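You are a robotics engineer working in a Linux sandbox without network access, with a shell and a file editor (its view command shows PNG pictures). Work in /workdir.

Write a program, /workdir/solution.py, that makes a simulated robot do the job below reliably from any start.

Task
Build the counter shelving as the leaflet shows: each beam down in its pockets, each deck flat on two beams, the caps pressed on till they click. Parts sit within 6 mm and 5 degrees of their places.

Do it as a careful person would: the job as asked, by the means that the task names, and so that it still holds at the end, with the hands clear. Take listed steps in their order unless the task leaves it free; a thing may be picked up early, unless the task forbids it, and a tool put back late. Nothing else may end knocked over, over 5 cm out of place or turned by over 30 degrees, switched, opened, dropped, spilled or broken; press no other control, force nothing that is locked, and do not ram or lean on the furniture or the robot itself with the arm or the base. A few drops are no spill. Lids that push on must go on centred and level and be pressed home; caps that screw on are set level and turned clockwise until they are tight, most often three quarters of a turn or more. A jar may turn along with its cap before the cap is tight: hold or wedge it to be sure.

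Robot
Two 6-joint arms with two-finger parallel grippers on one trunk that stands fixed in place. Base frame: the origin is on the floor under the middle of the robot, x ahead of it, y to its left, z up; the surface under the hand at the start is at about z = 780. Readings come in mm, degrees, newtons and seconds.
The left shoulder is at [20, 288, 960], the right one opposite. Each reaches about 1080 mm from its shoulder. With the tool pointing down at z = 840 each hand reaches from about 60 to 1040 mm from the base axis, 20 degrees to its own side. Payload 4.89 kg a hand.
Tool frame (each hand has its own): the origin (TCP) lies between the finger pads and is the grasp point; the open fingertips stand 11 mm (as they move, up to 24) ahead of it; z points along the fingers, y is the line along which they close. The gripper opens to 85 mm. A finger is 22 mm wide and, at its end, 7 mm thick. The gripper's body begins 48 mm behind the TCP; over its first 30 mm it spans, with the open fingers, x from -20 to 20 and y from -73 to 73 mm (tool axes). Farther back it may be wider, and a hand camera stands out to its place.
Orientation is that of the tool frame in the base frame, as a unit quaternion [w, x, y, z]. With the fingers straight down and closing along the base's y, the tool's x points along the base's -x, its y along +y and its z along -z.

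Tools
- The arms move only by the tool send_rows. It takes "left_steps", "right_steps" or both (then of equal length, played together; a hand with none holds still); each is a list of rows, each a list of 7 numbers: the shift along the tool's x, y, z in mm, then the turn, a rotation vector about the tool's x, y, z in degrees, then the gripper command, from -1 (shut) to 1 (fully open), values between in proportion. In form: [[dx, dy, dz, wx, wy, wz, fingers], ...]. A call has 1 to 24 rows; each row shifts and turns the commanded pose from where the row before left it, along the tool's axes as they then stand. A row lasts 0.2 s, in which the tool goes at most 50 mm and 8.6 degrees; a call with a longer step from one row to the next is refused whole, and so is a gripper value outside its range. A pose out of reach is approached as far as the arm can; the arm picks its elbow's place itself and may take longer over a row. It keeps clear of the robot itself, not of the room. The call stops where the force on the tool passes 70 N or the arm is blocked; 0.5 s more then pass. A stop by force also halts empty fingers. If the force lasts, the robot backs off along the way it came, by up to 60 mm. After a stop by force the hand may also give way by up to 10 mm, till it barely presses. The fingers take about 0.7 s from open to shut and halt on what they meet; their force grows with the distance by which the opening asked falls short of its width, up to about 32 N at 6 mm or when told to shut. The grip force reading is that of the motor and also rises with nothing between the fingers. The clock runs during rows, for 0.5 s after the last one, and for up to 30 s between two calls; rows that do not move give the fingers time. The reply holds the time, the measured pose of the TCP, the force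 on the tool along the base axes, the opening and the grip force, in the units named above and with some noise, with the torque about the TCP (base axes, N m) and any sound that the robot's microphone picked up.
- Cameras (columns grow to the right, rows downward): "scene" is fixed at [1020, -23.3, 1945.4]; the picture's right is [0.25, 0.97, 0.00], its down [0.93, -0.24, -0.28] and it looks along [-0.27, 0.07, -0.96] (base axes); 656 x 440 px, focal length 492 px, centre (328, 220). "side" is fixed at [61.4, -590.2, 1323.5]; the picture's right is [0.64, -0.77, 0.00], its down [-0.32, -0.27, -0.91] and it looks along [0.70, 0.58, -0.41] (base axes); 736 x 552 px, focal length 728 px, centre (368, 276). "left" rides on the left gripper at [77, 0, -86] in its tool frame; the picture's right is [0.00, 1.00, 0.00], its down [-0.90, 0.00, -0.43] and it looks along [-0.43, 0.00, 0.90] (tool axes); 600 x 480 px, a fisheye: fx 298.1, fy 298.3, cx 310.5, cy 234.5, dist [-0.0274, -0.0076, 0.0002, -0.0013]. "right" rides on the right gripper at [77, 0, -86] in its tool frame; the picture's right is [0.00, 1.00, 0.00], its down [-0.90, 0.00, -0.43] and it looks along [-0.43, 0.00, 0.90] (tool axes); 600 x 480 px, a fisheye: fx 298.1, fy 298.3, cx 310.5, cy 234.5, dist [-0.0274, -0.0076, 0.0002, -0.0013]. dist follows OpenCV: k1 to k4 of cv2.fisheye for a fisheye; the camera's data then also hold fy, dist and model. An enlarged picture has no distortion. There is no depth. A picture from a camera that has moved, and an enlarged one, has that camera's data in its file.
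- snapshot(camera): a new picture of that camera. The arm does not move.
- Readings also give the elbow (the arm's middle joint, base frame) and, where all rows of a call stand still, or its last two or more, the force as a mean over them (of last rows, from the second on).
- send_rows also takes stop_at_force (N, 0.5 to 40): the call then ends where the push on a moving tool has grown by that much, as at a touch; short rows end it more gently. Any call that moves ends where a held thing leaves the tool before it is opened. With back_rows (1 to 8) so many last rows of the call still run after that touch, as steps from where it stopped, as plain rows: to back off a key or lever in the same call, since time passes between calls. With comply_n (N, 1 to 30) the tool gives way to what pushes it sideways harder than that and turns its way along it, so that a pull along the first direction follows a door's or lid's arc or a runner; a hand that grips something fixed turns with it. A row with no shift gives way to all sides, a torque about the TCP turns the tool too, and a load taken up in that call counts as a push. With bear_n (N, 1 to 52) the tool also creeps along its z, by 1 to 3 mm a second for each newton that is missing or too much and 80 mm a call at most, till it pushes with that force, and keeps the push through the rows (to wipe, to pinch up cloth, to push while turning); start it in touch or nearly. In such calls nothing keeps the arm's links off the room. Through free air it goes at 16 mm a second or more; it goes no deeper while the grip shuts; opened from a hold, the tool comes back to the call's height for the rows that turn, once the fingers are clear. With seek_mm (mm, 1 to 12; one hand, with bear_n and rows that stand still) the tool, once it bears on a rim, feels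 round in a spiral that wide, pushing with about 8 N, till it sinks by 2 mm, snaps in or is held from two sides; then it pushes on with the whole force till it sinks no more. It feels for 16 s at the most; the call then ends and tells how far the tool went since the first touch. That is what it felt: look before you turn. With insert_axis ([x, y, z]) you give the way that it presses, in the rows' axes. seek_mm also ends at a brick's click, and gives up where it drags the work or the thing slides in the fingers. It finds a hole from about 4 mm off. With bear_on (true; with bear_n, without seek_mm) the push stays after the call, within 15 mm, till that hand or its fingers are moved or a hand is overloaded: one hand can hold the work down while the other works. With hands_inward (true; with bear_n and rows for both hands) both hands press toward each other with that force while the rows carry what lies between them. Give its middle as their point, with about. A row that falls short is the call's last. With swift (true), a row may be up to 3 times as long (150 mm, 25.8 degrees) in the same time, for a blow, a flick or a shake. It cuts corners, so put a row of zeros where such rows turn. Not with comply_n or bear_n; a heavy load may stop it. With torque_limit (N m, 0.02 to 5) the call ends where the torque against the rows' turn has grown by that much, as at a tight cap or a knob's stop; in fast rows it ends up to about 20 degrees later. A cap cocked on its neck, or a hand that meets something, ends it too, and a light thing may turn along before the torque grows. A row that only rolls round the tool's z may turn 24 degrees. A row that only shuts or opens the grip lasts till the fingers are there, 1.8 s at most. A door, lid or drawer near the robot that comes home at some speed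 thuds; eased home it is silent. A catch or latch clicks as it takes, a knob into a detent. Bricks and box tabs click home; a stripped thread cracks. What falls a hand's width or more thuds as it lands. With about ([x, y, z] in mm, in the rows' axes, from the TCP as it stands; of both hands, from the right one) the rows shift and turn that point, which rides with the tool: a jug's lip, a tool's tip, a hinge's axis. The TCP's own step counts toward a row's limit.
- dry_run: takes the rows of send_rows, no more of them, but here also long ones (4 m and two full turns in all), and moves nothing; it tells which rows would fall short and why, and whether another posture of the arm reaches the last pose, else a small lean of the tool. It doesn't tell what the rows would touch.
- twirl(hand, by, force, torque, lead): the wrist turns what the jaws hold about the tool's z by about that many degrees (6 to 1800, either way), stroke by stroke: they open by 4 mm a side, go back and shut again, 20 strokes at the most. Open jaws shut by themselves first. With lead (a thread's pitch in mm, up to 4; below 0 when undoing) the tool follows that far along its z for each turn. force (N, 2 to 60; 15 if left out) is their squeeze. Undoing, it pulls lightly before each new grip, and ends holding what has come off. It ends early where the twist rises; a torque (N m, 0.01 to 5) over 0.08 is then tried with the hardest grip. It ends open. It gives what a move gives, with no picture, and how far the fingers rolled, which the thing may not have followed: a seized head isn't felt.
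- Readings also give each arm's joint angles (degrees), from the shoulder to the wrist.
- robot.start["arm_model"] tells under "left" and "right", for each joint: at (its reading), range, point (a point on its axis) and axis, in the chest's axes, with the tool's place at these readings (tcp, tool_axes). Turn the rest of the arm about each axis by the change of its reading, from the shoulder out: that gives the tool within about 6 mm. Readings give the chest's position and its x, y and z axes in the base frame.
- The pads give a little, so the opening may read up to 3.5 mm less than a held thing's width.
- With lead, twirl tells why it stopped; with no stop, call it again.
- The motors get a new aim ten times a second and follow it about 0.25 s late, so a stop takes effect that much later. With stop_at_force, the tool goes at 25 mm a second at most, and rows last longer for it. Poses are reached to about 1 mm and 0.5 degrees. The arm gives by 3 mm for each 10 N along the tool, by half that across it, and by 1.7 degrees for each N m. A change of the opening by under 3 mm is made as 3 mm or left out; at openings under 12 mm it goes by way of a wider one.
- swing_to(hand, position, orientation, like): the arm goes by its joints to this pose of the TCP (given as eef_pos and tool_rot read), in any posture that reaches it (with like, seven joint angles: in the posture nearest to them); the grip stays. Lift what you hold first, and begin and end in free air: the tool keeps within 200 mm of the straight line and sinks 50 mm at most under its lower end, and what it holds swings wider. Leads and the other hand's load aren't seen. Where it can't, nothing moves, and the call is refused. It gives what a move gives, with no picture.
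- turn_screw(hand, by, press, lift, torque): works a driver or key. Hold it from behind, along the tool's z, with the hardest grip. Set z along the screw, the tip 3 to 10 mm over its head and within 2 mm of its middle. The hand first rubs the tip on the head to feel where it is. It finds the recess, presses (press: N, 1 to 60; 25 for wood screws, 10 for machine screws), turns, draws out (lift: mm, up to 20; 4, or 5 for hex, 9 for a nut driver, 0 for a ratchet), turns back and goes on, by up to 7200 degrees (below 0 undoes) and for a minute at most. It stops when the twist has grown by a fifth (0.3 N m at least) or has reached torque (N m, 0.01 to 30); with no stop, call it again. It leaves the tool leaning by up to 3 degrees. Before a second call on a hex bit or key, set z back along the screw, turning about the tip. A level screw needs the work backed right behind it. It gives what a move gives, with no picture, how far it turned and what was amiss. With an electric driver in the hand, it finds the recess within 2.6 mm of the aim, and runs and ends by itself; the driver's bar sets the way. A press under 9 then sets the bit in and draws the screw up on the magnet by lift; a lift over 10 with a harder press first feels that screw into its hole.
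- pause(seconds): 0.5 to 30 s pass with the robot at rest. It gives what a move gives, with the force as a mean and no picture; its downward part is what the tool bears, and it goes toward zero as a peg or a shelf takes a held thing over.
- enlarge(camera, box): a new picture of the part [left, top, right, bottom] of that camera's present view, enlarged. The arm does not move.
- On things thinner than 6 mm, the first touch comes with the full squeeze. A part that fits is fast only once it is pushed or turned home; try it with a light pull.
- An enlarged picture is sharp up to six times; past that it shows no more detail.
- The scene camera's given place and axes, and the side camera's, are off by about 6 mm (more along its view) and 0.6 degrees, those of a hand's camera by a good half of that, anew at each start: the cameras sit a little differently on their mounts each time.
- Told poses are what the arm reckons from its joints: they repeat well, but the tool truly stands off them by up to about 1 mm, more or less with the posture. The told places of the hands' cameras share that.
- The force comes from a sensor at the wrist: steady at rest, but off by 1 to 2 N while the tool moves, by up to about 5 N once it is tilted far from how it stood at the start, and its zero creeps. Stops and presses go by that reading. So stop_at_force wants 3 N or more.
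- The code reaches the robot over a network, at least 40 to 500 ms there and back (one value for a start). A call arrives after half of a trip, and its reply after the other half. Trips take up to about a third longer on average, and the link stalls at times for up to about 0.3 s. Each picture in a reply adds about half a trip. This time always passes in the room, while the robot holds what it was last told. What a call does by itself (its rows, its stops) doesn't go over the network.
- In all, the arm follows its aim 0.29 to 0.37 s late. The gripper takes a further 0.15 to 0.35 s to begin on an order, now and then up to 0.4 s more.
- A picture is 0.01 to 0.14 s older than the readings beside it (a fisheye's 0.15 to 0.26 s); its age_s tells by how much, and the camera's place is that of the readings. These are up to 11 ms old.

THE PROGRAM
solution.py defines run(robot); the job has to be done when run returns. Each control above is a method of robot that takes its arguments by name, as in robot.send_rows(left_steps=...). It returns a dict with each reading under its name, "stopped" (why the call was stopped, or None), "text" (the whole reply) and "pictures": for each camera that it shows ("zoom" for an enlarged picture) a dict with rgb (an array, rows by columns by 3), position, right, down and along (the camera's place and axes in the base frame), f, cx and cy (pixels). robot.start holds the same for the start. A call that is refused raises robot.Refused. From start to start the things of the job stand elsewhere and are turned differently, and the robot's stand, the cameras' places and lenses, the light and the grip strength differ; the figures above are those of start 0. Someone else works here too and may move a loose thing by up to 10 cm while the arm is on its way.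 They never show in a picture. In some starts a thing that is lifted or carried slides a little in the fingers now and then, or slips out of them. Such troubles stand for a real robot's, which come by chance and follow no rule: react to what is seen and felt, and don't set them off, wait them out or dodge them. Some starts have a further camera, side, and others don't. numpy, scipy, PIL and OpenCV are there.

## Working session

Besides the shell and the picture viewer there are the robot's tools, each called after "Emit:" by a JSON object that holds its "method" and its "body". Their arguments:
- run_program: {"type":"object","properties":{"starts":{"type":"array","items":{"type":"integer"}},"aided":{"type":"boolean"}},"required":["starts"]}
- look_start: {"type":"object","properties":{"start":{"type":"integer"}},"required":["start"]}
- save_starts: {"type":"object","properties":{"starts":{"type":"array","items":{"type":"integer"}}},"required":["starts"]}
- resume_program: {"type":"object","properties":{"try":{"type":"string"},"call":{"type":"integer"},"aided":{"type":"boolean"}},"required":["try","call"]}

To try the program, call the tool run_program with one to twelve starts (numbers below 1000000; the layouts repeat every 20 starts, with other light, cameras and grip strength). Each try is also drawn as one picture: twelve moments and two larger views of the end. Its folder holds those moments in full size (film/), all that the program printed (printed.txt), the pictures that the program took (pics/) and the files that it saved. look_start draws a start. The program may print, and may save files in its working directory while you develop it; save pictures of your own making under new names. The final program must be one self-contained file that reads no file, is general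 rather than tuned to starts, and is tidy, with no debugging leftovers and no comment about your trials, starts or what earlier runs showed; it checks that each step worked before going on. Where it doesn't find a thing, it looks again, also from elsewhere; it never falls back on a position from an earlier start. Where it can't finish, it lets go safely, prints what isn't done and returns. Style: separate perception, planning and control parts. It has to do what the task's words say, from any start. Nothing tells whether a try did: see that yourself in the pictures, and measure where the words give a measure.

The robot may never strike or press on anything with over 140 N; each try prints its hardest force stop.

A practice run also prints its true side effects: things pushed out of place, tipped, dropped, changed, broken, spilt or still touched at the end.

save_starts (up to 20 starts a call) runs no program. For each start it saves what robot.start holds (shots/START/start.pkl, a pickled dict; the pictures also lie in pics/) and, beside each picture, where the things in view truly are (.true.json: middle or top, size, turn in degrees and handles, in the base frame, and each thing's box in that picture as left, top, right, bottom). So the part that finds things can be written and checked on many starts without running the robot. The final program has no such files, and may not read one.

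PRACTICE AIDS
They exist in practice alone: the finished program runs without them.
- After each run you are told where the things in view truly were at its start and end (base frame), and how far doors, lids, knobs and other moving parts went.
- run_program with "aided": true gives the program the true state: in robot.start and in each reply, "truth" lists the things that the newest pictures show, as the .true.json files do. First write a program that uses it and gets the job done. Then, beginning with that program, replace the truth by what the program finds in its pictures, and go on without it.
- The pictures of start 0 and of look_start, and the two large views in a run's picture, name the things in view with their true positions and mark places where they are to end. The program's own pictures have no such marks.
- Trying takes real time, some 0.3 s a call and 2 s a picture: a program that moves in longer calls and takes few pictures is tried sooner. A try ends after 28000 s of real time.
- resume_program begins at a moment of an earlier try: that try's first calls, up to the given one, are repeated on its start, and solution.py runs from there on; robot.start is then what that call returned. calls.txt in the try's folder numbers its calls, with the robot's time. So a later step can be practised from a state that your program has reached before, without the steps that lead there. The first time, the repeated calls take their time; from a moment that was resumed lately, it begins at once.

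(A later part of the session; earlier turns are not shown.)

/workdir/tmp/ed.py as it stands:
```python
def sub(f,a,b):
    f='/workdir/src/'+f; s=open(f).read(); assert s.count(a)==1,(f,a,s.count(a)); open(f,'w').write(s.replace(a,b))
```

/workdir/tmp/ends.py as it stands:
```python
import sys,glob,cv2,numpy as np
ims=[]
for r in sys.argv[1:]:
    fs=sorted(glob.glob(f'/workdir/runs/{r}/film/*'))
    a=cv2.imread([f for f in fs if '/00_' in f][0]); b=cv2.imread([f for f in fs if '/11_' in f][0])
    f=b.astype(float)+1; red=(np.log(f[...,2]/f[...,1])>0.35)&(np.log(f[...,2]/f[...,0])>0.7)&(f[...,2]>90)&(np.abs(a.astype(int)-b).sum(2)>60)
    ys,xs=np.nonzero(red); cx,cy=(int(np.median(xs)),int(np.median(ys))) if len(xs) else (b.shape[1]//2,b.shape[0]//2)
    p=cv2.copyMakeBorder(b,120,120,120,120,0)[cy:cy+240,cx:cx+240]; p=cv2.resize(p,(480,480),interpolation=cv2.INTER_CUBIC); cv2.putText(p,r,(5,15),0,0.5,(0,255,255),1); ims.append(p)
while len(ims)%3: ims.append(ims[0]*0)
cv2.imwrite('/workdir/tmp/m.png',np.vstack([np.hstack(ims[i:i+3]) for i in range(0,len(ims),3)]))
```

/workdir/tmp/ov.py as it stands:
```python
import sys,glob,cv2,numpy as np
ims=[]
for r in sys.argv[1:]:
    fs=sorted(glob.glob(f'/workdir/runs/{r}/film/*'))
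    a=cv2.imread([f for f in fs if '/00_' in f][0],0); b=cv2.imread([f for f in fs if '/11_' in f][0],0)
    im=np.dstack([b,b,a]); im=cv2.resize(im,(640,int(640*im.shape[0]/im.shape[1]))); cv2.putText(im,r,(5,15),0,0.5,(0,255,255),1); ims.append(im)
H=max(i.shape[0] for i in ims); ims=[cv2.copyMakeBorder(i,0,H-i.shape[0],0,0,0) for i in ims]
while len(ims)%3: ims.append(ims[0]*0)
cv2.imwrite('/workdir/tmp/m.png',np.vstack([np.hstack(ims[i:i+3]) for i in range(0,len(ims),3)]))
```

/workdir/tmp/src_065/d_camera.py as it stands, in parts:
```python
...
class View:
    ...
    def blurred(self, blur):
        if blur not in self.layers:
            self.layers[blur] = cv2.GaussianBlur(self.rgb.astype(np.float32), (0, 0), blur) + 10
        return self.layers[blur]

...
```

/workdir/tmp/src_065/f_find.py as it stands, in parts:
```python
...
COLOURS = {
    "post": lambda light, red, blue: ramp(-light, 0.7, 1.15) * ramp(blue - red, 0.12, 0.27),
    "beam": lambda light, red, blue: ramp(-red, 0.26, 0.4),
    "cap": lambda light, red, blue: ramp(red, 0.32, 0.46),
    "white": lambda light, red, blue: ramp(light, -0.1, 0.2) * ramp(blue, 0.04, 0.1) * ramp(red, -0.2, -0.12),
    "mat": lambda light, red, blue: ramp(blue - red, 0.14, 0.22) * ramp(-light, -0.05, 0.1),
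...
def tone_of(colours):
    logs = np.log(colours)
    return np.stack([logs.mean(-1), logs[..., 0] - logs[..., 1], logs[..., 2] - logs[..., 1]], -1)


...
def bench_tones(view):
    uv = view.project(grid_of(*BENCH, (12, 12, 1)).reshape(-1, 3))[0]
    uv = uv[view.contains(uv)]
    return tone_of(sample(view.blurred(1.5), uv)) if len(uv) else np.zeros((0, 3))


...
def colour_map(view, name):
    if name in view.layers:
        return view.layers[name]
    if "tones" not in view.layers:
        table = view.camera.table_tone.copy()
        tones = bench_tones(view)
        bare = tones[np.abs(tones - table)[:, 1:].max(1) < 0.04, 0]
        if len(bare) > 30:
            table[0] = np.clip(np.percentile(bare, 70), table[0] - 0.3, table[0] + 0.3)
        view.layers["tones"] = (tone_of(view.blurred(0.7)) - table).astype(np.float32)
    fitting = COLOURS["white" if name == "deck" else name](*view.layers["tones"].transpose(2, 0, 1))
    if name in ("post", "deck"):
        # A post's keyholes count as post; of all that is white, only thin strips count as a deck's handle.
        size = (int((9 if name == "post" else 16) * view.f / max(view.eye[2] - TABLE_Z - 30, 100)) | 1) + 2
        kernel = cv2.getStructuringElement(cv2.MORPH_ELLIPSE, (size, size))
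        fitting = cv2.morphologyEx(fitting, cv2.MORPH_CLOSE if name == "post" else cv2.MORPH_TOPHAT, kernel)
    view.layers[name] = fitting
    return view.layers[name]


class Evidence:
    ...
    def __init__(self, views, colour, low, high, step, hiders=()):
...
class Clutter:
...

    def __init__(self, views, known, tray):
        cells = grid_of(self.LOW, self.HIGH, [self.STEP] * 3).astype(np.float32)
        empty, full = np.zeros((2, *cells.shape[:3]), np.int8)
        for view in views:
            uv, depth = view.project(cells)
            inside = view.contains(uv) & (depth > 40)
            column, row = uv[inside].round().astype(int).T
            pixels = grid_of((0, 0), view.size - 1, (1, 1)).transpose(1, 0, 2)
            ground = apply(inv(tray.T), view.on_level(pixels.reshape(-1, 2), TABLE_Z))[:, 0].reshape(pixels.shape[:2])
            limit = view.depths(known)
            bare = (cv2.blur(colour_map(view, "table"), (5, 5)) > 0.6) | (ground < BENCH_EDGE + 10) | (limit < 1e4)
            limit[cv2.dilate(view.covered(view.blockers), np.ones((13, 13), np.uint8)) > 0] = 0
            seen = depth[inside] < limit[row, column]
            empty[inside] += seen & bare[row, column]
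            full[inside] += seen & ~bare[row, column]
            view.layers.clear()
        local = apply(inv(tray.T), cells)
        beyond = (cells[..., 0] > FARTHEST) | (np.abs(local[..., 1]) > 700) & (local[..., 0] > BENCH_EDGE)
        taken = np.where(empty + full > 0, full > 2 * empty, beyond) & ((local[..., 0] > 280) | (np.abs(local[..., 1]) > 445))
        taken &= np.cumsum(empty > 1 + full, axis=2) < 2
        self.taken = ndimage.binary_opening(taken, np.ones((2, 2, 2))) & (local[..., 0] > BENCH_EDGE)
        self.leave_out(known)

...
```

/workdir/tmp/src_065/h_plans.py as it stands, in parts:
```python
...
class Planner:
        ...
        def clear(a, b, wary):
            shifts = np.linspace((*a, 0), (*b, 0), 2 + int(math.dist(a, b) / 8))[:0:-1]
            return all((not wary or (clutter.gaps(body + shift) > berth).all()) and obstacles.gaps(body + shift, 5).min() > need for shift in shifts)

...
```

View /workdir/tmp/m.png

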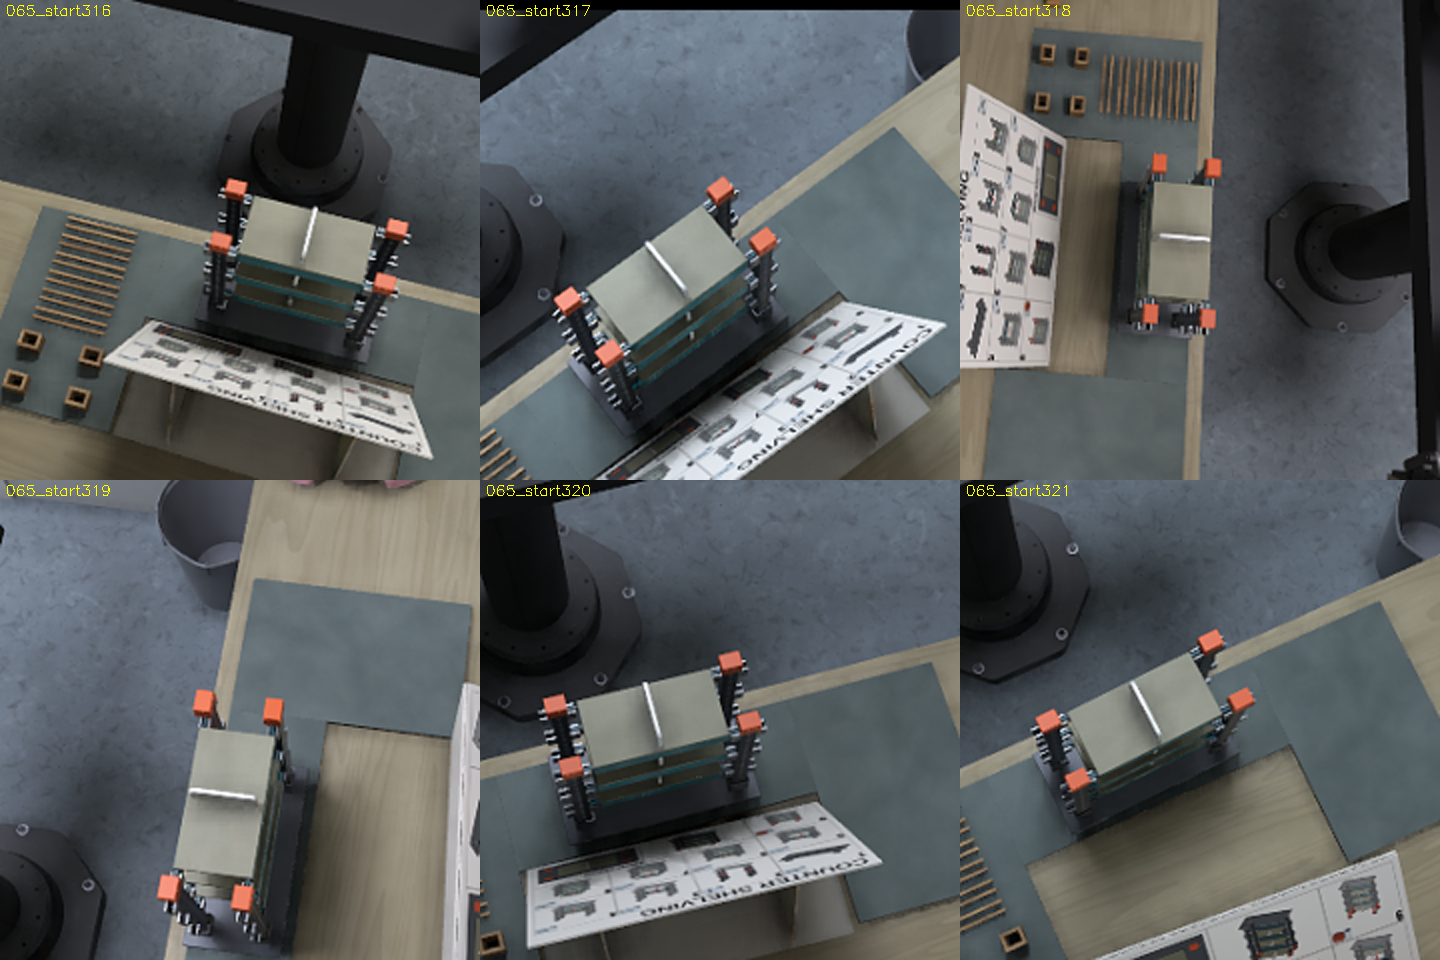

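Emit:
{"method": "run_program", "body": {"starts": [322,323,324,325,326,327]}}

```text
start 322: the program ran to its end; ended at 1896 s after 850 calls; force stops 0; side effects: none; picture: runs/066_start322/film.png
truly, at the start (base frame, mm): shelving post middle [834.0, -299.0, 823.0], turned -97.0 degrees; shelving post middle [976.0, -246.0, 793.0], turned -78.0 degrees; shelving post middle [836.0, -358.0, 913.0], turned -38.0 degrees; shelving post middle [1002.0, -65.0, 787.0], turned 17.0 degrees; shelving beam middle [776.0, -280.0, 801.0], turned -90.0 degrees; shelving beam middle [747.0, -280.0, 799.0], turned -90.0 degrees; shelving beam middle [714.0, -280.0, 799.0], turned -90.0 degrees; shelving beam middle [681.0, -280.0, 799.0], turned -90.0 degrees; shelving beam middle [648.0, -280.0, 799.0], turned -90.0 degrees; shelving beam middle [615.0, -280.0, 799.0], turned -90.0 degrees; shelving deck middle [647.0, 375.0, 806.0], turned -90.0 degrees; shelving deck middle [761.0, 376.0, 806.0], turned -90.0 degrees; shelving deck middle [933.0, 428.0, 803.0], turned 128.0 degrees; post cap middle [608.0, 227.0, 797.0], turned -82.0 degrees; post cap middle [578.0, 275.0, 789.0], turned -76.0 degrees; post cap middle [634.0, -132.0, 797.0], turned -90.0 degrees
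truly, at the end (base frame, mm): shelving post middle [699.0, -60.0, 921.0], turned 90.0 degrees; shelving post middle [619.0, 159.0, 921.0], turned 90.0 degrees; shelving post middle [699.0, 160.0, 921.0], turned 90.0 degrees; shelving post middle [619.0, -60.0, 921.0], turned 90.0 degrees; shelving beam middle [619.0, 51.0, 1019.0], turned -90.0 degrees; shelving beam middle [699.0, 51.0, 1019.0], turned -90.0 degrees; shelving beam middle [699.0, 50.0, 944.0], turned -90.0 degrees; shelving beam middle [699.0, 51.0, 869.0], turned 90.0 degrees; shelving beam middle [619.0, 49.0, 869.0], turned -90.0 degrees; shelving beam middle [619.0, 49.0, 944.0], turned -90.0 degrees; shelving deck middle [660.0, 51.0, 967.0], turned -90.0 degrees; shelving deck middle [660.0, 50.0, 892.0], turned -90.0 degrees; shelving deck middle [659.0, 50.0, 1042.0], turned 90.0 degrees; post cap middle [619.0, 159.0, 1043.0], turned -90.0 degrees; post cap middle [619.0, -59.0, 1043.0], turned -90.0 degrees; post cap middle [699.0, 160.0, 1043.0], turned -90.0 degrees
The shelving is built.

start 323: the program ran to its end; ended at 1698 s after 821 calls; force stops 0; side effects: none; picture: runs/066_start323/film.png
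truly, at the start (base frame, mm): shelving post middle [1002.0, -123.0, 787.0], turned 17.0 degrees; shelving post middle [959.0, -196.0, 790.0], turned -177.0 degrees; shelving post middle [900.0, -267.0, 825.0], turned 96.0 degrees; shelving post middle [895.0, -333.0, 913.0], turned 173.0 degrees; shelving beam middle [781.0, -230.0, 799.0], turned -90.0 degrees; shelving beam middle [747.0, -230.0, 799.0], turned -90.0 degrees; shelving beam middle [715.0, -230.0, 799.0], turned -90.0 degrees; shelving beam middle [682.0, -230.0, 799.0], turned -90.0 degrees; shelving beam middle [578.0, -218.0, 791.0], turned -86.0 degrees; shelving beam middle [616.0, -230.0, 799.0], turned -90.0 degrees; shelving deck middle [638.0, 521.0, 803.0], turned -96.0 degrees; shelving deck middle [762.0, 426.0, 806.0], turned -90.0 degrees; shelving deck middle [962.0, 453.0, 803.0], turned -169.0 degrees; post cap middle [586.0, 374.0, 794.0], turned -1.0 degrees; post cap middle [605.0, 291.0, 797.0], turned -7.0 degrees; post cap middle [635.0, -82.0, 797.0], turned -90.0 degrees
truly, at the end (base frame, mm): shelving post middle [614.0, -10.0, 921.0], turned 90.0 degrees; shelving post middle [615.0, 209.0, 921.0], turned 90.0 degrees; shelving post middle [695.0, -10.0, 921.0], turned -90.0 degrees; shelving post middle [695.0, 210.0, 921.0], turned -90.0 degrees; shelving beam middle [695.0, 101.0, 1019.0], turned -90.0 degrees; shelving beam middle [695.0, 99.0, 869.0], turned 90.0 degrees; shelving beam middle [695.0, 99.0, 944.0], turned -90.0 degrees; shelving beam middle [614.0, 100.0, 944.0], turned -90.0 degrees; shelving beam middle [614.0, 99.0, 869.0], turned -90.0 degrees; shelving beam middle [614.0, 100.0, 1019.0], turned -90.0 degrees; shelving deck middle [655.0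, 99.0, 967.0], turned -90.0 degrees; shelving deck middle [656.0, 99.0, 892.0], turned -90.0 degrees; shelving deck middle [656.0, 100.0, 1042.0], turned -90.0 degrees; post cap middle [614.0, -10.0, 1043.0], turned 89.0 degrees; post cap middle [615.0, 208.0, 1043.0], turned 91.0 degrees; post cap middle [695.0, 210.0, 1043.0], turned -90.0 degrees
The shelving is built.

start 324: the program ran to its end; ended at 1958 s after 837 calls; force stops 0; side effects: none; picture: runs/066_start324/film.png
truly, at the start (base frame, mm): shelving post middle [828.0, -321.0, 825.0], turned -87.0 degrees; shelving post middle [981.0, -42.0, 789.0], turned 79.0 degrees; shelving post middle [963.0, -177.0, 789.0], turned 13.0 degrees; shelving post middle [744.0, -166.0, 818.0], turned -121.0 degrees; shelving beam middle [780.0, -280.0, 799.0], turned -90.0 degrees; shelving beam middle [747.0, -280.0, 799.0], turned -90.0 degrees; shelving beam middle [714.0, -280.0, 799.0], turned -90.0 degrees; shelving beam middle [681.0, -280.0, 799.0], turned -90.0 degrees; shelving beam middle [648.0, -280.0, 799.0], turned -90.0 degrees; shelving beam middle [615.0, -280.0, 799.0], turned -90.0 degrees; shelving deck middle [649.0, 375.0, 806.0], turned -90.0 degrees; shelving deck middle [765.0, 375.0, 806.0], turned -90.0 degrees; shelving deck middle [928.0, 444.0, 803.0], turned -23.0 degrees; post cap middle [651.0, 246.0, 797.0], turned 146.0 degrees; post cap middle [700.0, 232.0, 797.0], turned -90.0 degrees; post cap middle [633.0, -132.0, 797.0], turned -88.0 degrees
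truly, at the end (base frame, mm): shelving post middle [697.0, -60.0, 921.0], turned 89.0 degrees; shelving post middle [617.0, -60.0, 921.0], turned 90.0 degrees; shelving post middle [619.0, 160.0, 921.0], turned 89.0 degrees; shelving post middle [699.0, 159.0, 921.0], turned 89.0 degrees; shelving beam middle [698.0, 51.0, 869.0], turned -90.0 degrees; shelving beam middle [618.0, 50.0, 944.0], turned -91.0 degrees; shelving beam middle [618.0, 50.0, 869.0], turned -91.0 degrees; shelving beam middle [698.0, 50.0, 1019.0], turned 89.0 degrees; shelving beam middle [698.0, 48.0, 944.0], turned -91.0 degrees; shelving beam middle [618.0, 51.0, 1019.0], turned -91.0 degrees; shelving deck middle [657.0, 49.0, 1042.0], turned -91.0 degrees; shelving deck middle [658.0, 50.0, 892.0], turned -91.0 degrees; shelving deck middle [658.0, 49.0, 967.0], turned -91.0 degrees; post cap middle [699.0, 159.0, 1043.0], turned 89.0 degrees; post cap middle [696.0, -60.0, 1043.0], turned -91.0 degrees; post cap middle [619.0, 160.0, 1043.0], turned -90.0 degrees
The shelving is built.

start 325: the program ran to its end; ended at 1985 s after 873 calls; force stops 0; side effects: none; picture: runs/066_start325/film.png
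truly, at the start (base frame, mm): shelving post middle [855.0, -207.0, 913.0], turned -53.0 degrees; shelving post middle [972.0, -381.0, 787.0], turned 8.0 degrees; shelving post middle [864.0, -398.0, 798.0], turned -2.0 degrees; shelving post middle [978.0, -168.0, 789.0], turned 28.0 degrees; shelving beam middle [780.0, -280.0, 799.0], turned -90.0 degrees; shelving beam middle [747.0, -280.0, 799.0], turned -90.0 degrees; shelving beam middle [714.0, -280.0, 799.0], turned -90.0 degrees; shelving beam middle [681.0, -280.0, 799.0], turned -90.0 degrees; shelving beam middle [648.0, -280.0, 799.0], turned -90.0 degrees; shelving beam middle [615.0, -280.0, 799.0], turned -90.0 degrees; shelving deck middle [626.0, 381.0, 806.0], turned -78.0 degrees; shelving deck middle [765.0, 375.0, 806.0], turned -90.0 degrees; shelving deck middle [958.0, 401.0, 803.0], turned -7.0 degrees; post cap middle [606.0, 224.0, 797.0], turned -3.0 degrees; post cap middle [700.0, 232.0, 797.0], turned -90.0 degrees; post cap middle [635.0, -132.0, 797.0], turned -90.0 degrees
truly, at the end (base frame, mm): shelving post middle [702.0, 153.0, 921.0], turned -91.0 degrees; shelving post middle [697.0, -66.0, 921.0], turned 89.0 degrees; shelving post middle [622.0, 155.0, 921.0], turned 89.0 degrees; shelving post middle [617.0, -65.0, 921.0], turned 88.0 degrees; shelving beam middle [620.0, 44.0, 944.0], turned -91.0 degrees; shelving beam middle [699.0, 43.0, 1019.0], turned 89.0 degrees; shelving beam middle [699.0, 42.0, 869.0], turned 89.0 degrees; shelving beam middle [699.0, 44.0, 944.0], turned -91.0 degrees; shelving beam middle [620.0, 45.0, 869.0], turned 89.0 degrees; shelving beam middle [620.0, 46.0, 1019.0], turned -91.0 degrees; shelving deck middle [660.0, 44.0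, 967.0], turned -92.0 degrees; shelving deck middle [660.0, 44.0, 892.0], turned -91.0 degrees; shelving deck middle [660.0, 44.0, 1042.0], turned -92.0 degrees; post cap middle [617.0, -65.0, 1043.0], turned -91.0 degrees; post cap middle [702.0, 153.0, 1043.0], turned -91.0 degrees; post cap middle [622.0, 155.0, 1043.0], turned -92.0 degrees
The shelving is built.

start 326: the program ran to its end; ended at 1456 s after 704 calls; force stops 0; side effects: none; picture: runs/066_start326/film.png
truly, at the start (base frame, mm): shelving post middle [860.0, -397.0, 794.0], turned -59.0 degrees; shelving post middle [773.0, -140.0, 822.0], turned -144.0 degrees; shelving post middle [760.0, -382.0, 812.0], turned 136.0 degrees; shelving post middle [1010.0, -100.0, 787.0], turned 0.0 degrees; shelving beam middle [779.0, -280.0, 799.0], turned -90.0 degrees; shelving beam middle [746.0, -280.0, 799.0], turned -90.0 degrees; shelving beam middle [713.0, -280.0, 799.0], turned -90.0 degrees; shelving beam middle [680.0, -280.0, 799.0], turned -90.0 degrees; shelving beam middle [647.0, -280.0, 799.0], turned -90.0 degrees; shelving beam middle [614.0, -280.0, 799.0], turned -90.0 degrees; shelving deck middle [637.0, 419.0, 806.0], turned -101.0 degrees; shelving deck middle [760.0, 376.0, 806.0], turned -90.0 degrees; shelving deck middle [941.0, 386.0, 803.0], turned 32.0 degrees; post cap middle [581.0, 285.0, 793.0], turned 160.0 degrees; post cap middle [649.0, 296.0, 797.0], turned -144.0 degrees; post cap middle [634.0, -132.0, 797.0], turned -90.0 degrees
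truly, at the end (base frame, mm): shelving post middle [620.0, 160.0, 921.0], turned 90.0 degrees; shelving post middle [700.0, 159.0, 921.0], turned 90.0 degrees; shelving post middle [698.0, -61.0, 921.0], turned -91.0 degrees; shelving post middle [618.0, -60.0, 921.0], turned 90.0 degrees; shelving beam middle [699.0, 50.0, 1019.0], turned 89.0 degrees; shelving beam middle [619.0, 50.0, 944.0], turned -90.0 degrees; shelving beam middle [699.0, 50.0, 869.0], turned 90.0 degrees; shelving beam middle [699.0, 50.0, 944.0], turned -91.0 degrees; shelving beam middle [619.0, 49.0, 869.0], turned 89.0 degrees; shelving beam middle [619.0, 51.0, 1019.0], turned -91.0 degrees; shelving deck middle [660.0, 50.0, 1042.0], turned -91.0 degrees; shelving deck middle [660.0, 49.0, 892.0], turned -91.0 degrees; shelving deck middle [659.0, 50.0, 967.0], turned 89.0 degrees; post cap middle [618.0, -60.0, 1043.0], turned 90.0 degrees; post cap middle [620.0, 159.0, 1043.0], turned -90.0 degrees; post cap middle [700.0, 159.0, 1043.0], turned -91.0 degrees
The shelving is built.

start 327: the program ran to its end; ended at 1912 s after 850 calls; force stops 0; side effects: none; picture: runs/066_start327/film.png
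truly, at the start (base frame, mm): shelving post middle [1096.0, -337.0, 787.0], turned -160.0 degrees; shelving post middle [1074.0, -169.0, 787.0], turned 128.0 degrees; shelving post middle [1010.0, 46.0, 787.0], turned 153.0 degrees; shelving post middle [872.0, -181.0, 825.0], turned -146.0 degrees; shelving beam middle [776.0, -229.0, 801.0], turned -90.0 degrees; shelving beam middle [742.0, -230.0, 799.0], turned -90.0 degrees; shelving beam middle [710.0, -230.0, 801.0], turned -90.0 degrees; shelving beam middle [575.0, -193.0, 791.0], turned 90.0 degrees; shelving beam middle [648.0, -230.0, 799.0], turned -90.0 degrees; shelving beam middle [615.0, -230.0, 799.0], turned -90.0 degrees; shelving deck middle [648.0, 425.0, 806.0], turned -90.0 degrees; shelving deck middle [767.0, 425.0, 806.0], turned -90.0 degrees; shelving deck middle [888.0, 441.0, 806.0], turned 99.0 degrees; post cap middle [574.0, 276.0, 790.0], turned 125.0 degrees; post cap middle [688.0, 308.0, 797.0], turned -76.0 degrees; post cap middle [635.0, -82.0, 797.0], turned -90.0 degrees
truly, at the end (base frame, mm): shelving post middle [618.0, 210.0, 921.0], turned -90.0 degrees; shelving post middle [699.0, -9.0, 921.0], turned 90.0 degrees; shelving post middle [619.0, -9.0, 921.0], turned 90.0 degrees; shelving post middle [698.0, 210.0, 921.0], turned 90.0 degrees; shelving beam middle [699.0, 101.0, 1019.0], turned -90.0 degrees; shelving beam middle [618.0, 100.0, 1019.0], turned 90.0 degrees; shelving beam middle [619.0, 101.0, 869.0], turned -90.0 degrees; shelving beam middle [699.0, 100.0, 869.0], turned -89.0 degrees; shelving beam middle [699.0, 99.0, 944.0], turned 91.0 degrees; shelving beam middle [618.0, 99.0, 944.0], turned -90.0 degrees; shelving deck middle [660.0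, 101.0, 1042.0], turned -90.0 degrees; shelving deck middle [659.0, 100.0, 892.0], turned -90.0 degrees; shelving deck middle [659.0, 101.0, 967.0], turned 90.0 degrees; post cap middle [619.0, -9.0, 1043.0], turned -90.0 degrees; post cap middle [698.0, 210.0, 1043.0], turned -89.0 degrees; post cap middle [618.0, 210.0, 1043.0], turned -90.0 degrees
The shelving is built.
```

```bash
cd /workdir; cmp solution.py tmp/solution_065.py && cmp solution.py runs/066_start327/solution.py && echo same; R="066_start322 066_start323 066_start324 066_start325 066_start326 066_start327"; python3 tmp/ov.py $R; cp tmp/m.png tmp/m1.png; python3 tmp/ends.py $R; cp tmp/m.png tmp/m2.png; grep -n "open(\|pickle\|print(\|import \|truth\|sleep" solution.py; grep -n "#" solution.py | grep -v "# ------" | cut -c1-190; cat runs/066_start322/printed.txt; head -3 runs/066_start322/calls.txt
```

```text
same
7:import contextlib
8:import copy
9:import functools
10:import heapq
11:import itertools
12:import math
14:import cv2
15:import numpy as np
16:from scipy import ndimage, optimize, spatial
17:from scipy.spatial.transform import Rotation
1416:    def is_open(self, slot):
1423:        steps = ([slot for slot in step if self.is_open(slot) and slot.shape in (shapes or COUNTS)] for step in leaflet())
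3336:    print("Not done: " + ", ".join(map(str, undone)) if undone else "The shelving is built.")
153:# What sets a surface off from its surroundings, as weights on log red, green and blue.
816:# How well a pixel fits each surface, from its lightness, redness and blueness against the table's.
865:        # A post's keyholes count as post; of all that is white, only thin strips count as a deck's handle.
1219:# The robot holds an arm back well before its elbow comes near the other arm.
1658:# The ways in which a part may be laid down, and its height then. A beam that is held upside down is let fall on its side.
1755:            # What lies near the bench's edge is taken last and lifted away from it, lest it fall off.
1762:        # The clutter's bounds reach well above it, so as a last resort the part goes straight up through them.
1911:            # A deck's plate slides over the mat's edge, but its cleats don't unless they are on it already.
2010:            # What is moved from behind may swerve, so that isn't done along the bench's edge.
2045:            # No hand can follow a part through the toppled stand, so it has to come out at the nearer end.
2070:            # At the limit of reach, what is pushed farther off can't be fetched back.
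2114:        # Beams that lie on their side suit only some of the slots, so they are used when they can be.
2193:# For the left hand, mirrored for the right: the eye, the place on the bench that it looks at, and its roll.
2389:            # Where the arm falls short of a pose, later rows count from where it got.
2406:            # Something isn't where it was thought to be: all is to be looked over, and this goal isn't tried again.
2671:            # A post's pockets repeat, so it also fits fairly well when taken to lie a level farther along.
3048:            # The notches over a beam's tabs let it sink deeper when it is the wrong way up.
3112:            # A part that leaves the fingers over its seat may well have dropped into it.
The shelving is built.
1 1.5 s send_rows
2 2.6 s send_rows
3 5.6 s send_rows
```

View /workdir/tmp/m1.png

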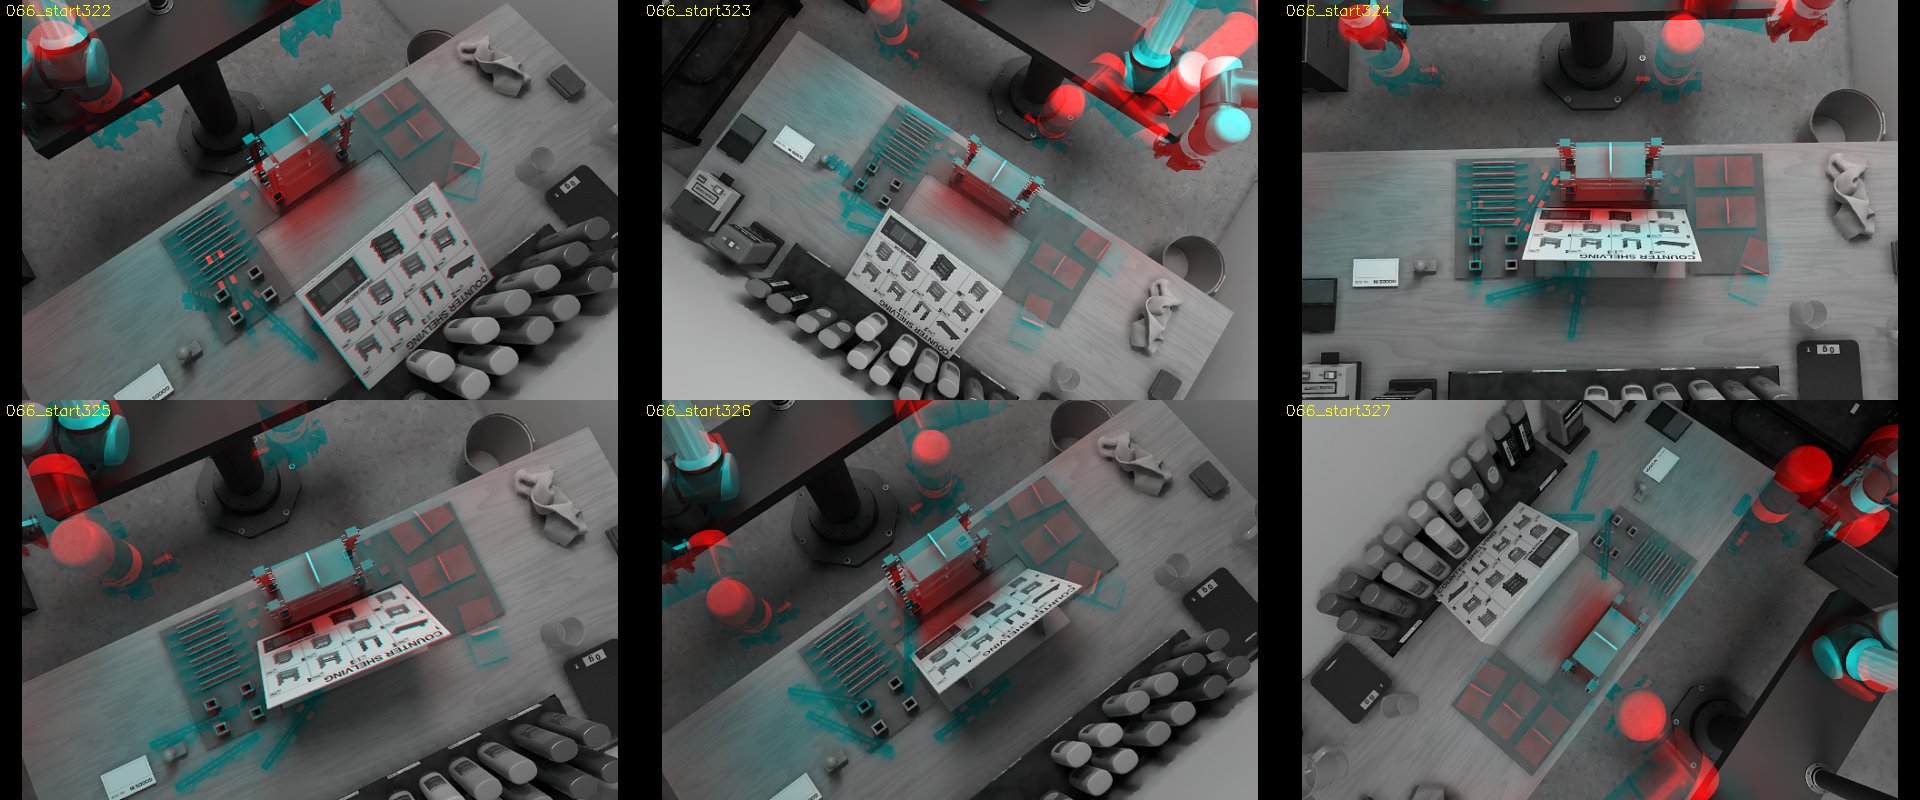

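View /workdir/tmp/m2.png

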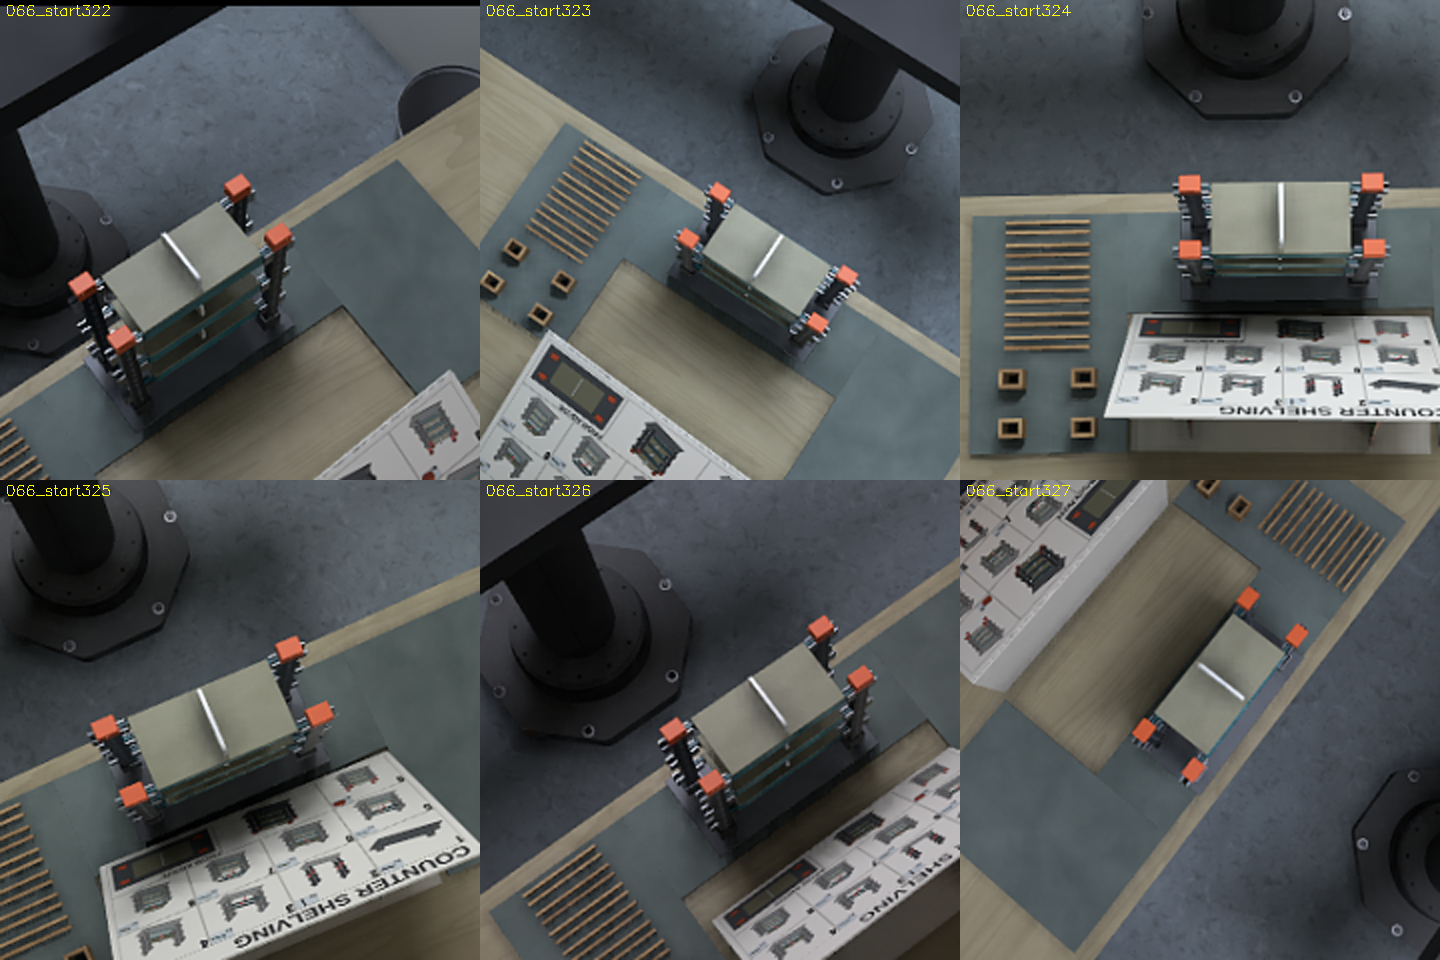

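Emit:
{"method": "run_program", "body": {"starts": [328,329,330,331,332,333,334,335]}}

```text
start 328: the simulator could not run this start; take another

start 329: the simulator could not run this start; take another

start 330: the simulator could not run this start; take another

start 331: the simulator could not run this start; take another

start 332: the program ran to its end; ended at 1725 s after 727 calls; force stops 0; side effects: none; picture: runs/067_start332/film.png
truly, at the start (base frame, mm): shelving post middle [715.0, -258.0, 813.0], turned 78.0 degrees; shelving post middle [805.0, -376.0, 823.0], turned 46.0 degrees; shelving post middle [968.0, -363.0, 793.0], turned -146.0 degrees; shelving post middle [936.0, -131.0, 805.0], turned -46.0 degrees; shelving beam middle [780.0, -380.0, 799.0], turned -90.0 degrees; shelving beam middle [747.0, -380.0, 799.0], turned -90.0 degrees; shelving beam middle [714.0, -380.0, 799.0], turned -90.0 degrees; shelving beam middle [681.0, -380.0, 799.0], turned -90.0 degrees; shelving beam middle [648.0, -380.0, 799.0], turned -90.0 degrees; shelving beam middle [615.0, -380.0, 799.0], turned -90.0 degrees; shelving deck middle [659.0, 259.0, 806.0], turned 92.0 degrees; shelving deck middle [765.0, 275.0, 806.0], turned -90.0 degrees; shelving deck middle [922.0, 360.0, 803.0], turned 90.0 degrees; post cap middle [580.0, 128.0, 789.0], turned -70.0 degrees; post cap middle [638.0, 127.0, 797.0], turned 152.0 degrees; post cap middle [633.0, -234.0, 797.0], turned -93.0 degrees
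truly, at the end (base frame, mm): shelving post middle [620.0, 60.0, 921.0], turned -90.0 degrees; shelving post middle [700.0, 60.0, 921.0], turned -91.0 degrees; shelving post middle [700.0, -160.0, 921.0], turned 90.0 degrees; shelving post middle [620.0, -160.0, 921.0], turned -90.0 degrees; shelving beam middle [699.0, -49.0, 869.0], turned -90.0 degrees; shelving beam middle [700.0, -49.0, 944.0], turned -90.0 degrees; shelving beam middle [620.0, -51.0, 869.0], turned -90.0 degrees; shelving beam middle [620.0, -50.0, 944.0], turned -90.0 degrees; shelving beam middle [700.0, -51.0, 1019.0], turned -90.0 degrees; shelving beam middle [619.0, -50.0, 1019.0], turned -90.0 degrees; shelving deck middle [659.0, -50.0, 967.0], turned 90.0 degrees; shelving deck middle [660.0, -50.0, 892.0], turned -90.0 degrees; shelving deck middle [661.0, -50.0, 1042.0], turned 90.0 degrees; post cap middle [700.0, -160.0, 1043.0], turned -90.0 degrees; post cap middle [700.0, 60.0, 1043.0], turned -90.0 degrees; post cap middle [620.0, 60.0, 1043.0], turned -90.0 degrees
The shelving is built.

start 333: the simulator could not run this start; take another

start 334: the program ran to its end; ended at 1969 s after 741 calls; force stops 0; side effects: none; picture: runs/067_start334/film.png
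truly, at the start (base frame, mm): shelving post middle [972.0, -374.0, 791.0], turned 16.0 degrees; shelving post middle [766.0, -185.0, 819.0], turned -1.0 degrees; shelving post middle [992.0, -86.0, 789.0], turned -152.0 degrees; shelving post middle [964.0, -220.0, 793.0], turned 34.0 degrees; shelving beam middle [780.0, -280.0, 799.0], turned -90.0 degrees; shelving beam middle [747.0, -280.0, 799.0], turned -90.0 degrees; shelving beam middle [714.0, -280.0, 799.0], turned -90.0 degrees; shelving beam middle [681.0, -280.0, 799.0], turned -90.0 degrees; shelving beam middle [648.0, -280.0, 799.0], turned -90.0 degrees; shelving beam middle [615.0, -280.0, 799.0], turned -90.0 degrees; shelving deck middle [649.0, 375.0, 806.0], turned -90.0 degrees; shelving deck middle [765.0, 375.0, 806.0], turned -90.0 degrees; shelving deck middle [961.0, 411.0, 803.0], turned 24.0 degrees; post cap middle [622.0, 235.0, 797.0], turned 30.0 degrees; post cap middle [681.0, 253.0, 797.0], turned 155.0 degrees; post cap middle [635.0, -132.0, 797.0], turned -90.0 degrees
truly, at the end (base frame, mm): shelving post middle [698.0, -60.0, 921.0], turned 90.0 degrees; shelving post middle [699.0, 159.0, 921.0], turned 90.0 degrees; shelving post middle [618.0, -60.0, 921.0], turned 90.0 degrees; shelving post middle [619.0, 159.0, 921.0], turned 90.0 degrees; shelving beam middle [699.0, 50.0, 1019.0], turned -90.0 degrees; shelving beam middle [619.0, 51.0, 944.0], turned -90.0 degrees; shelving beam middle [619.0, 49.0, 869.0], turned 90.0 degrees; shelving beam middle [699.0, 50.0, 944.0], turned -90.0 degrees; shelving beam middle [699.0, 51.0, 869.0], turned 90.0 degrees; shelving beam middle [618.0, 51.0, 1019.0], turned -90.0 degrees; shelving deck middle [660.0, 50.0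, 1042.0], turned -90.0 degrees; shelving deck middle [660.0, 49.0, 892.0], turned -90.0 degrees; shelving deck middle [659.0, 50.0, 967.0], turned 90.0 degrees; post cap middle [618.0, -60.0, 1043.0], turned 91.0 degrees; post cap middle [699.0, 159.0, 1043.0], turned -90.0 degrees; post cap middle [698.0, -60.0, 1043.0], turned -91.0 degrees
The shelving is built.

start 335: the simulator could not run this start; take another
```

```bash
cd /workdir; ls -d runs/067*; for d in runs/067*; do echo $d $(ls $d | tr '\n' ' ') pics=$(ls $d/pics 2>/dev/null | wc -l); done; free -m; df -h /workdir /tmp | cat; uptime; ps aux --sort=-%mem | head -8 | cut -c1-160; cmp solution.py tmp/solution_065.py && echo same
```

```text
runs/067_start328
runs/067_start329
runs/067_start330
runs/067_start331
runs/067_start332
runs/067_start333
runs/067_start334
runs/067_start335
runs/067_start328 pics printed.txt solution.py pics=40
runs/067_start329 pics printed.txt solution.py pics=40
runs/067_start330 pics printed.txt solution.py pics=40
runs/067_start331 pics printed.txt solution.py pics=40
runs/067_start332 calls.txt film film.png pics printed.txt solution.py pics=538
runs/067_start333 pics printed.txt solution.py pics=40
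runs/067_start334 calls.txt film film.png pics printed.txt solution.py pics=534
runs/067_start335 pics printed.txt solution.py pics=40
               total        used        free      shared  buff/cache   available
Mem:            3984         357        3653          13         196        3627
Swap:              0           0           0
Filesystem      Size  Used Avail Use% Mounted on
/dev/vda        252G   15G   67G  19% /
/dev/vda        252G   15G   67G  19% /
 04:00:21 up 1 day, 10:32,  0 users,  load average: 0.06, 0.09, 0.97
USER       PID %CPU %MEM    VSZ   RSS TTY      STAT START   TIME COMMAND
root         1  0.3  0.3  67192 14364 ?        S<Ll Jan01   6:56 /process_api --firecracker-init --addr 0.0.0.0:2024 --max-ws-buffer-size 32768 --block-local-co
agent    29186  0.0  0.1   7112  4236 ?        R    04:00   0:00 ps aux --sort=-%mem
agent    29187  0.0  0.0   7696  3200 ?        S    04:00   0:00 head -8
agent    29129  0.0  0.0   5980  3192 ?        S    04:00   0:00 bash /dev/fd/3
agent     2235  0.0  0.0   5980  3096 ?        Ss   Jan01   0:00 bash /dev/fd/3
agent    29130  4.7  0.0   5720  3024 ?        S    04:00   0:00 bash /dev/fd/3
same
```

```bash
cd /workdir/tmp; export OMP_NUM_THREADS=1; cat > ed31.py <<'EOF'
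from ed import sub
sub('f_find.py','''    if name in view.layers:
        return view.layers[name]
    if "tones" not in view.layers:
        table = view.camera.table_tone.copy()
        tones = bench_tones(view)
        bare = tones[np.abs(tones - table)[:, 1:].max(1) < 0.04, 0]
        if len(bare) > 30:
            table[0] = np.clip(np.percentile(bare, 70), table[0] - 0.3, table[0] + 0.3)
        view.layers["tones"] = (tone_of(view.blurred(0.7)) - table).astype(np.float32)
    fitting = COLOURS["white" if name == "deck" else name](*view.layers["tones"].transpose(2, 0, 1))
''','''    """How well each pixel of a view fits a surface. To save memory, a view keeps only its latest such map."""
    if name in view.layers:
        return view.layers[name]
    table, tones = view.camera.table_tone.copy(), bench_tones(view)
    bare = tones[np.abs(tones - table)[:, 1:].max(1) < 0.04, 0]
    if len(bare) > 30:
        table[0] = np.clip(np.percentile(bare, 70), table[0] - 0.3, table[0] + 0.3)
    tones = (tone_of(view.blurred(0.7)) - table).astype(np.float32)
    fitting = COLOURS["white" if name == "deck" else name](*tones.transpose(2, 0, 1))
''')
sub('f_find.py','''    view.layers[name] = fitting
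    return view.layers[name]
''','''    view.layers = {key: layer for key, layer in view.layers.items() if not isinstance(key, str)}
    view.layers[name] = fitting
    return fitting
''')
sub('f_find.py','''    def __init__(self, views, known, tray):
        cells = grid_of''','''    def __init__(self, views, known, tray):
        for view in views:
            view.layers.clear()
        cells = grid_of''')
EOF
python3 u34.py 067_start335 > o1.txt 2>&1 & sleep 4; python3 ed31.py && ./lib.sh; grep -n "layers" ../src/*.py | cut -c1-150; python3 u34.py 067_start328; wait; tail -1 o1.txt
```

```text
../src/d_camera.py:50:        self.layers = {}
../src/d_camera.py:61:        if blur not in self.layers:
../src/d_camera.py:62:            self.layers[blur] = cv2.GaussianBlur(self.rgb.astype(np.float32), (0, 0), blur) + 10
../src/d_camera.py:63:        return self.layers[blur]
../src/e_fit.py:159:    steady.layers, steady.blockers = {}, []
../src/f_find.py:52:    if name in view.layers:
../src/f_find.py:53:        return view.layers[name]
../src/f_find.py:65:    view.layers = {key: layer for key, layer in view.layers.items() if not isinstance(key, str)}
../src/f_find.py:66:    view.layers[name] = fitting
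../src/f_find.py:368:            view.layers.clear()
../src/f_find.py:383:            view.layers.clear()
import     now 98 peak 0 cpu 0.0
views      now 118 peak 118 cpu 0.3
calibrate  now 183 peak 209 cpu 3.6
tone       now 212 peak 207 cpu 0.1
stand      now 327 peak 341 cpu 1.2
tray       now 335 peak 335 cpu 0.7
base       now 335 peak 335 cpu 0.1
detect     now 345 peak 431 cpu 19.3
{1.5: ('float32', 4218), 0.7: ('float32', 4218), 'cap': ('float32', 1406)} uint8 (600, 600, 3)
clutter    now 347 peak 347 cpu 6.0
17 8f26701ac22b6c58c48b485b4b5916c8
17 85222f4ce44e0e06fe6c1805948b7941
```

```bash
cd /workdir/tmp; export OMP_NUM_THREADS=1; (python3 u34.py 067_start335 | tail -1) & cd /workdir; python3 tmp/final.py | tail -1; wait; diff tmp/solution_065.py solution.py; cp solution.py tmp/solution_068.py; rm -rf tmp/src_068; cp -r src tmp/src_068
```

```text
3338 lines; longest 158
17 85222f4ce44e0e06fe6c1805948b7941
853a854
>     """How well each pixel of a view fits a surface. To save memory, a view keeps only its latest such map."""
856,863c857,862
<     if "tones" not in view.layers:
<         table = view.camera.table_tone.copy()
<         tones = bench_tones(view)
<         bare = tones[np.abs(tones - table)[:, 1:].max(1) < 0.04, 0]
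<         if len(bare) > 30:
<             table[0] = np.clip(np.percentile(bare, 70), table[0] - 0.3, table[0] + 0.3)
<         view.layers["tones"] = (tone_of(view.blurred(0.7)) - table).astype(np.float32)
<     fitting = COLOURS["white" if name == "deck" else name](*view.layers["tones"].transpose(2, 0, 1))
---
>     table, tones = view.camera.table_tone.copy(), bench_tones(view)
>     bare = tones[np.abs(tones - table)[:, 1:].max(1) < 0.04, 0]
>     if len(bare) > 30:
>         table[0] = np.clip(np.percentile(bare, 70), table[0] - 0.3, table[0] + 0.3)
>     tones = (tone_of(view.blurred(0.7)) - table).astype(np.float32)
>     fitting = COLOURS["white" if name == "deck" else name](*tones.transpose(2, 0, 1))
868a868
>     view.layers = {key: layer for key, layer in view.layers.items() if not isinstance(key, str)}
870c870
<     return view.layers[name]
---
>     return fitting
1169a1170,1171
>         for view in views:
>             view.layers.clear()
```

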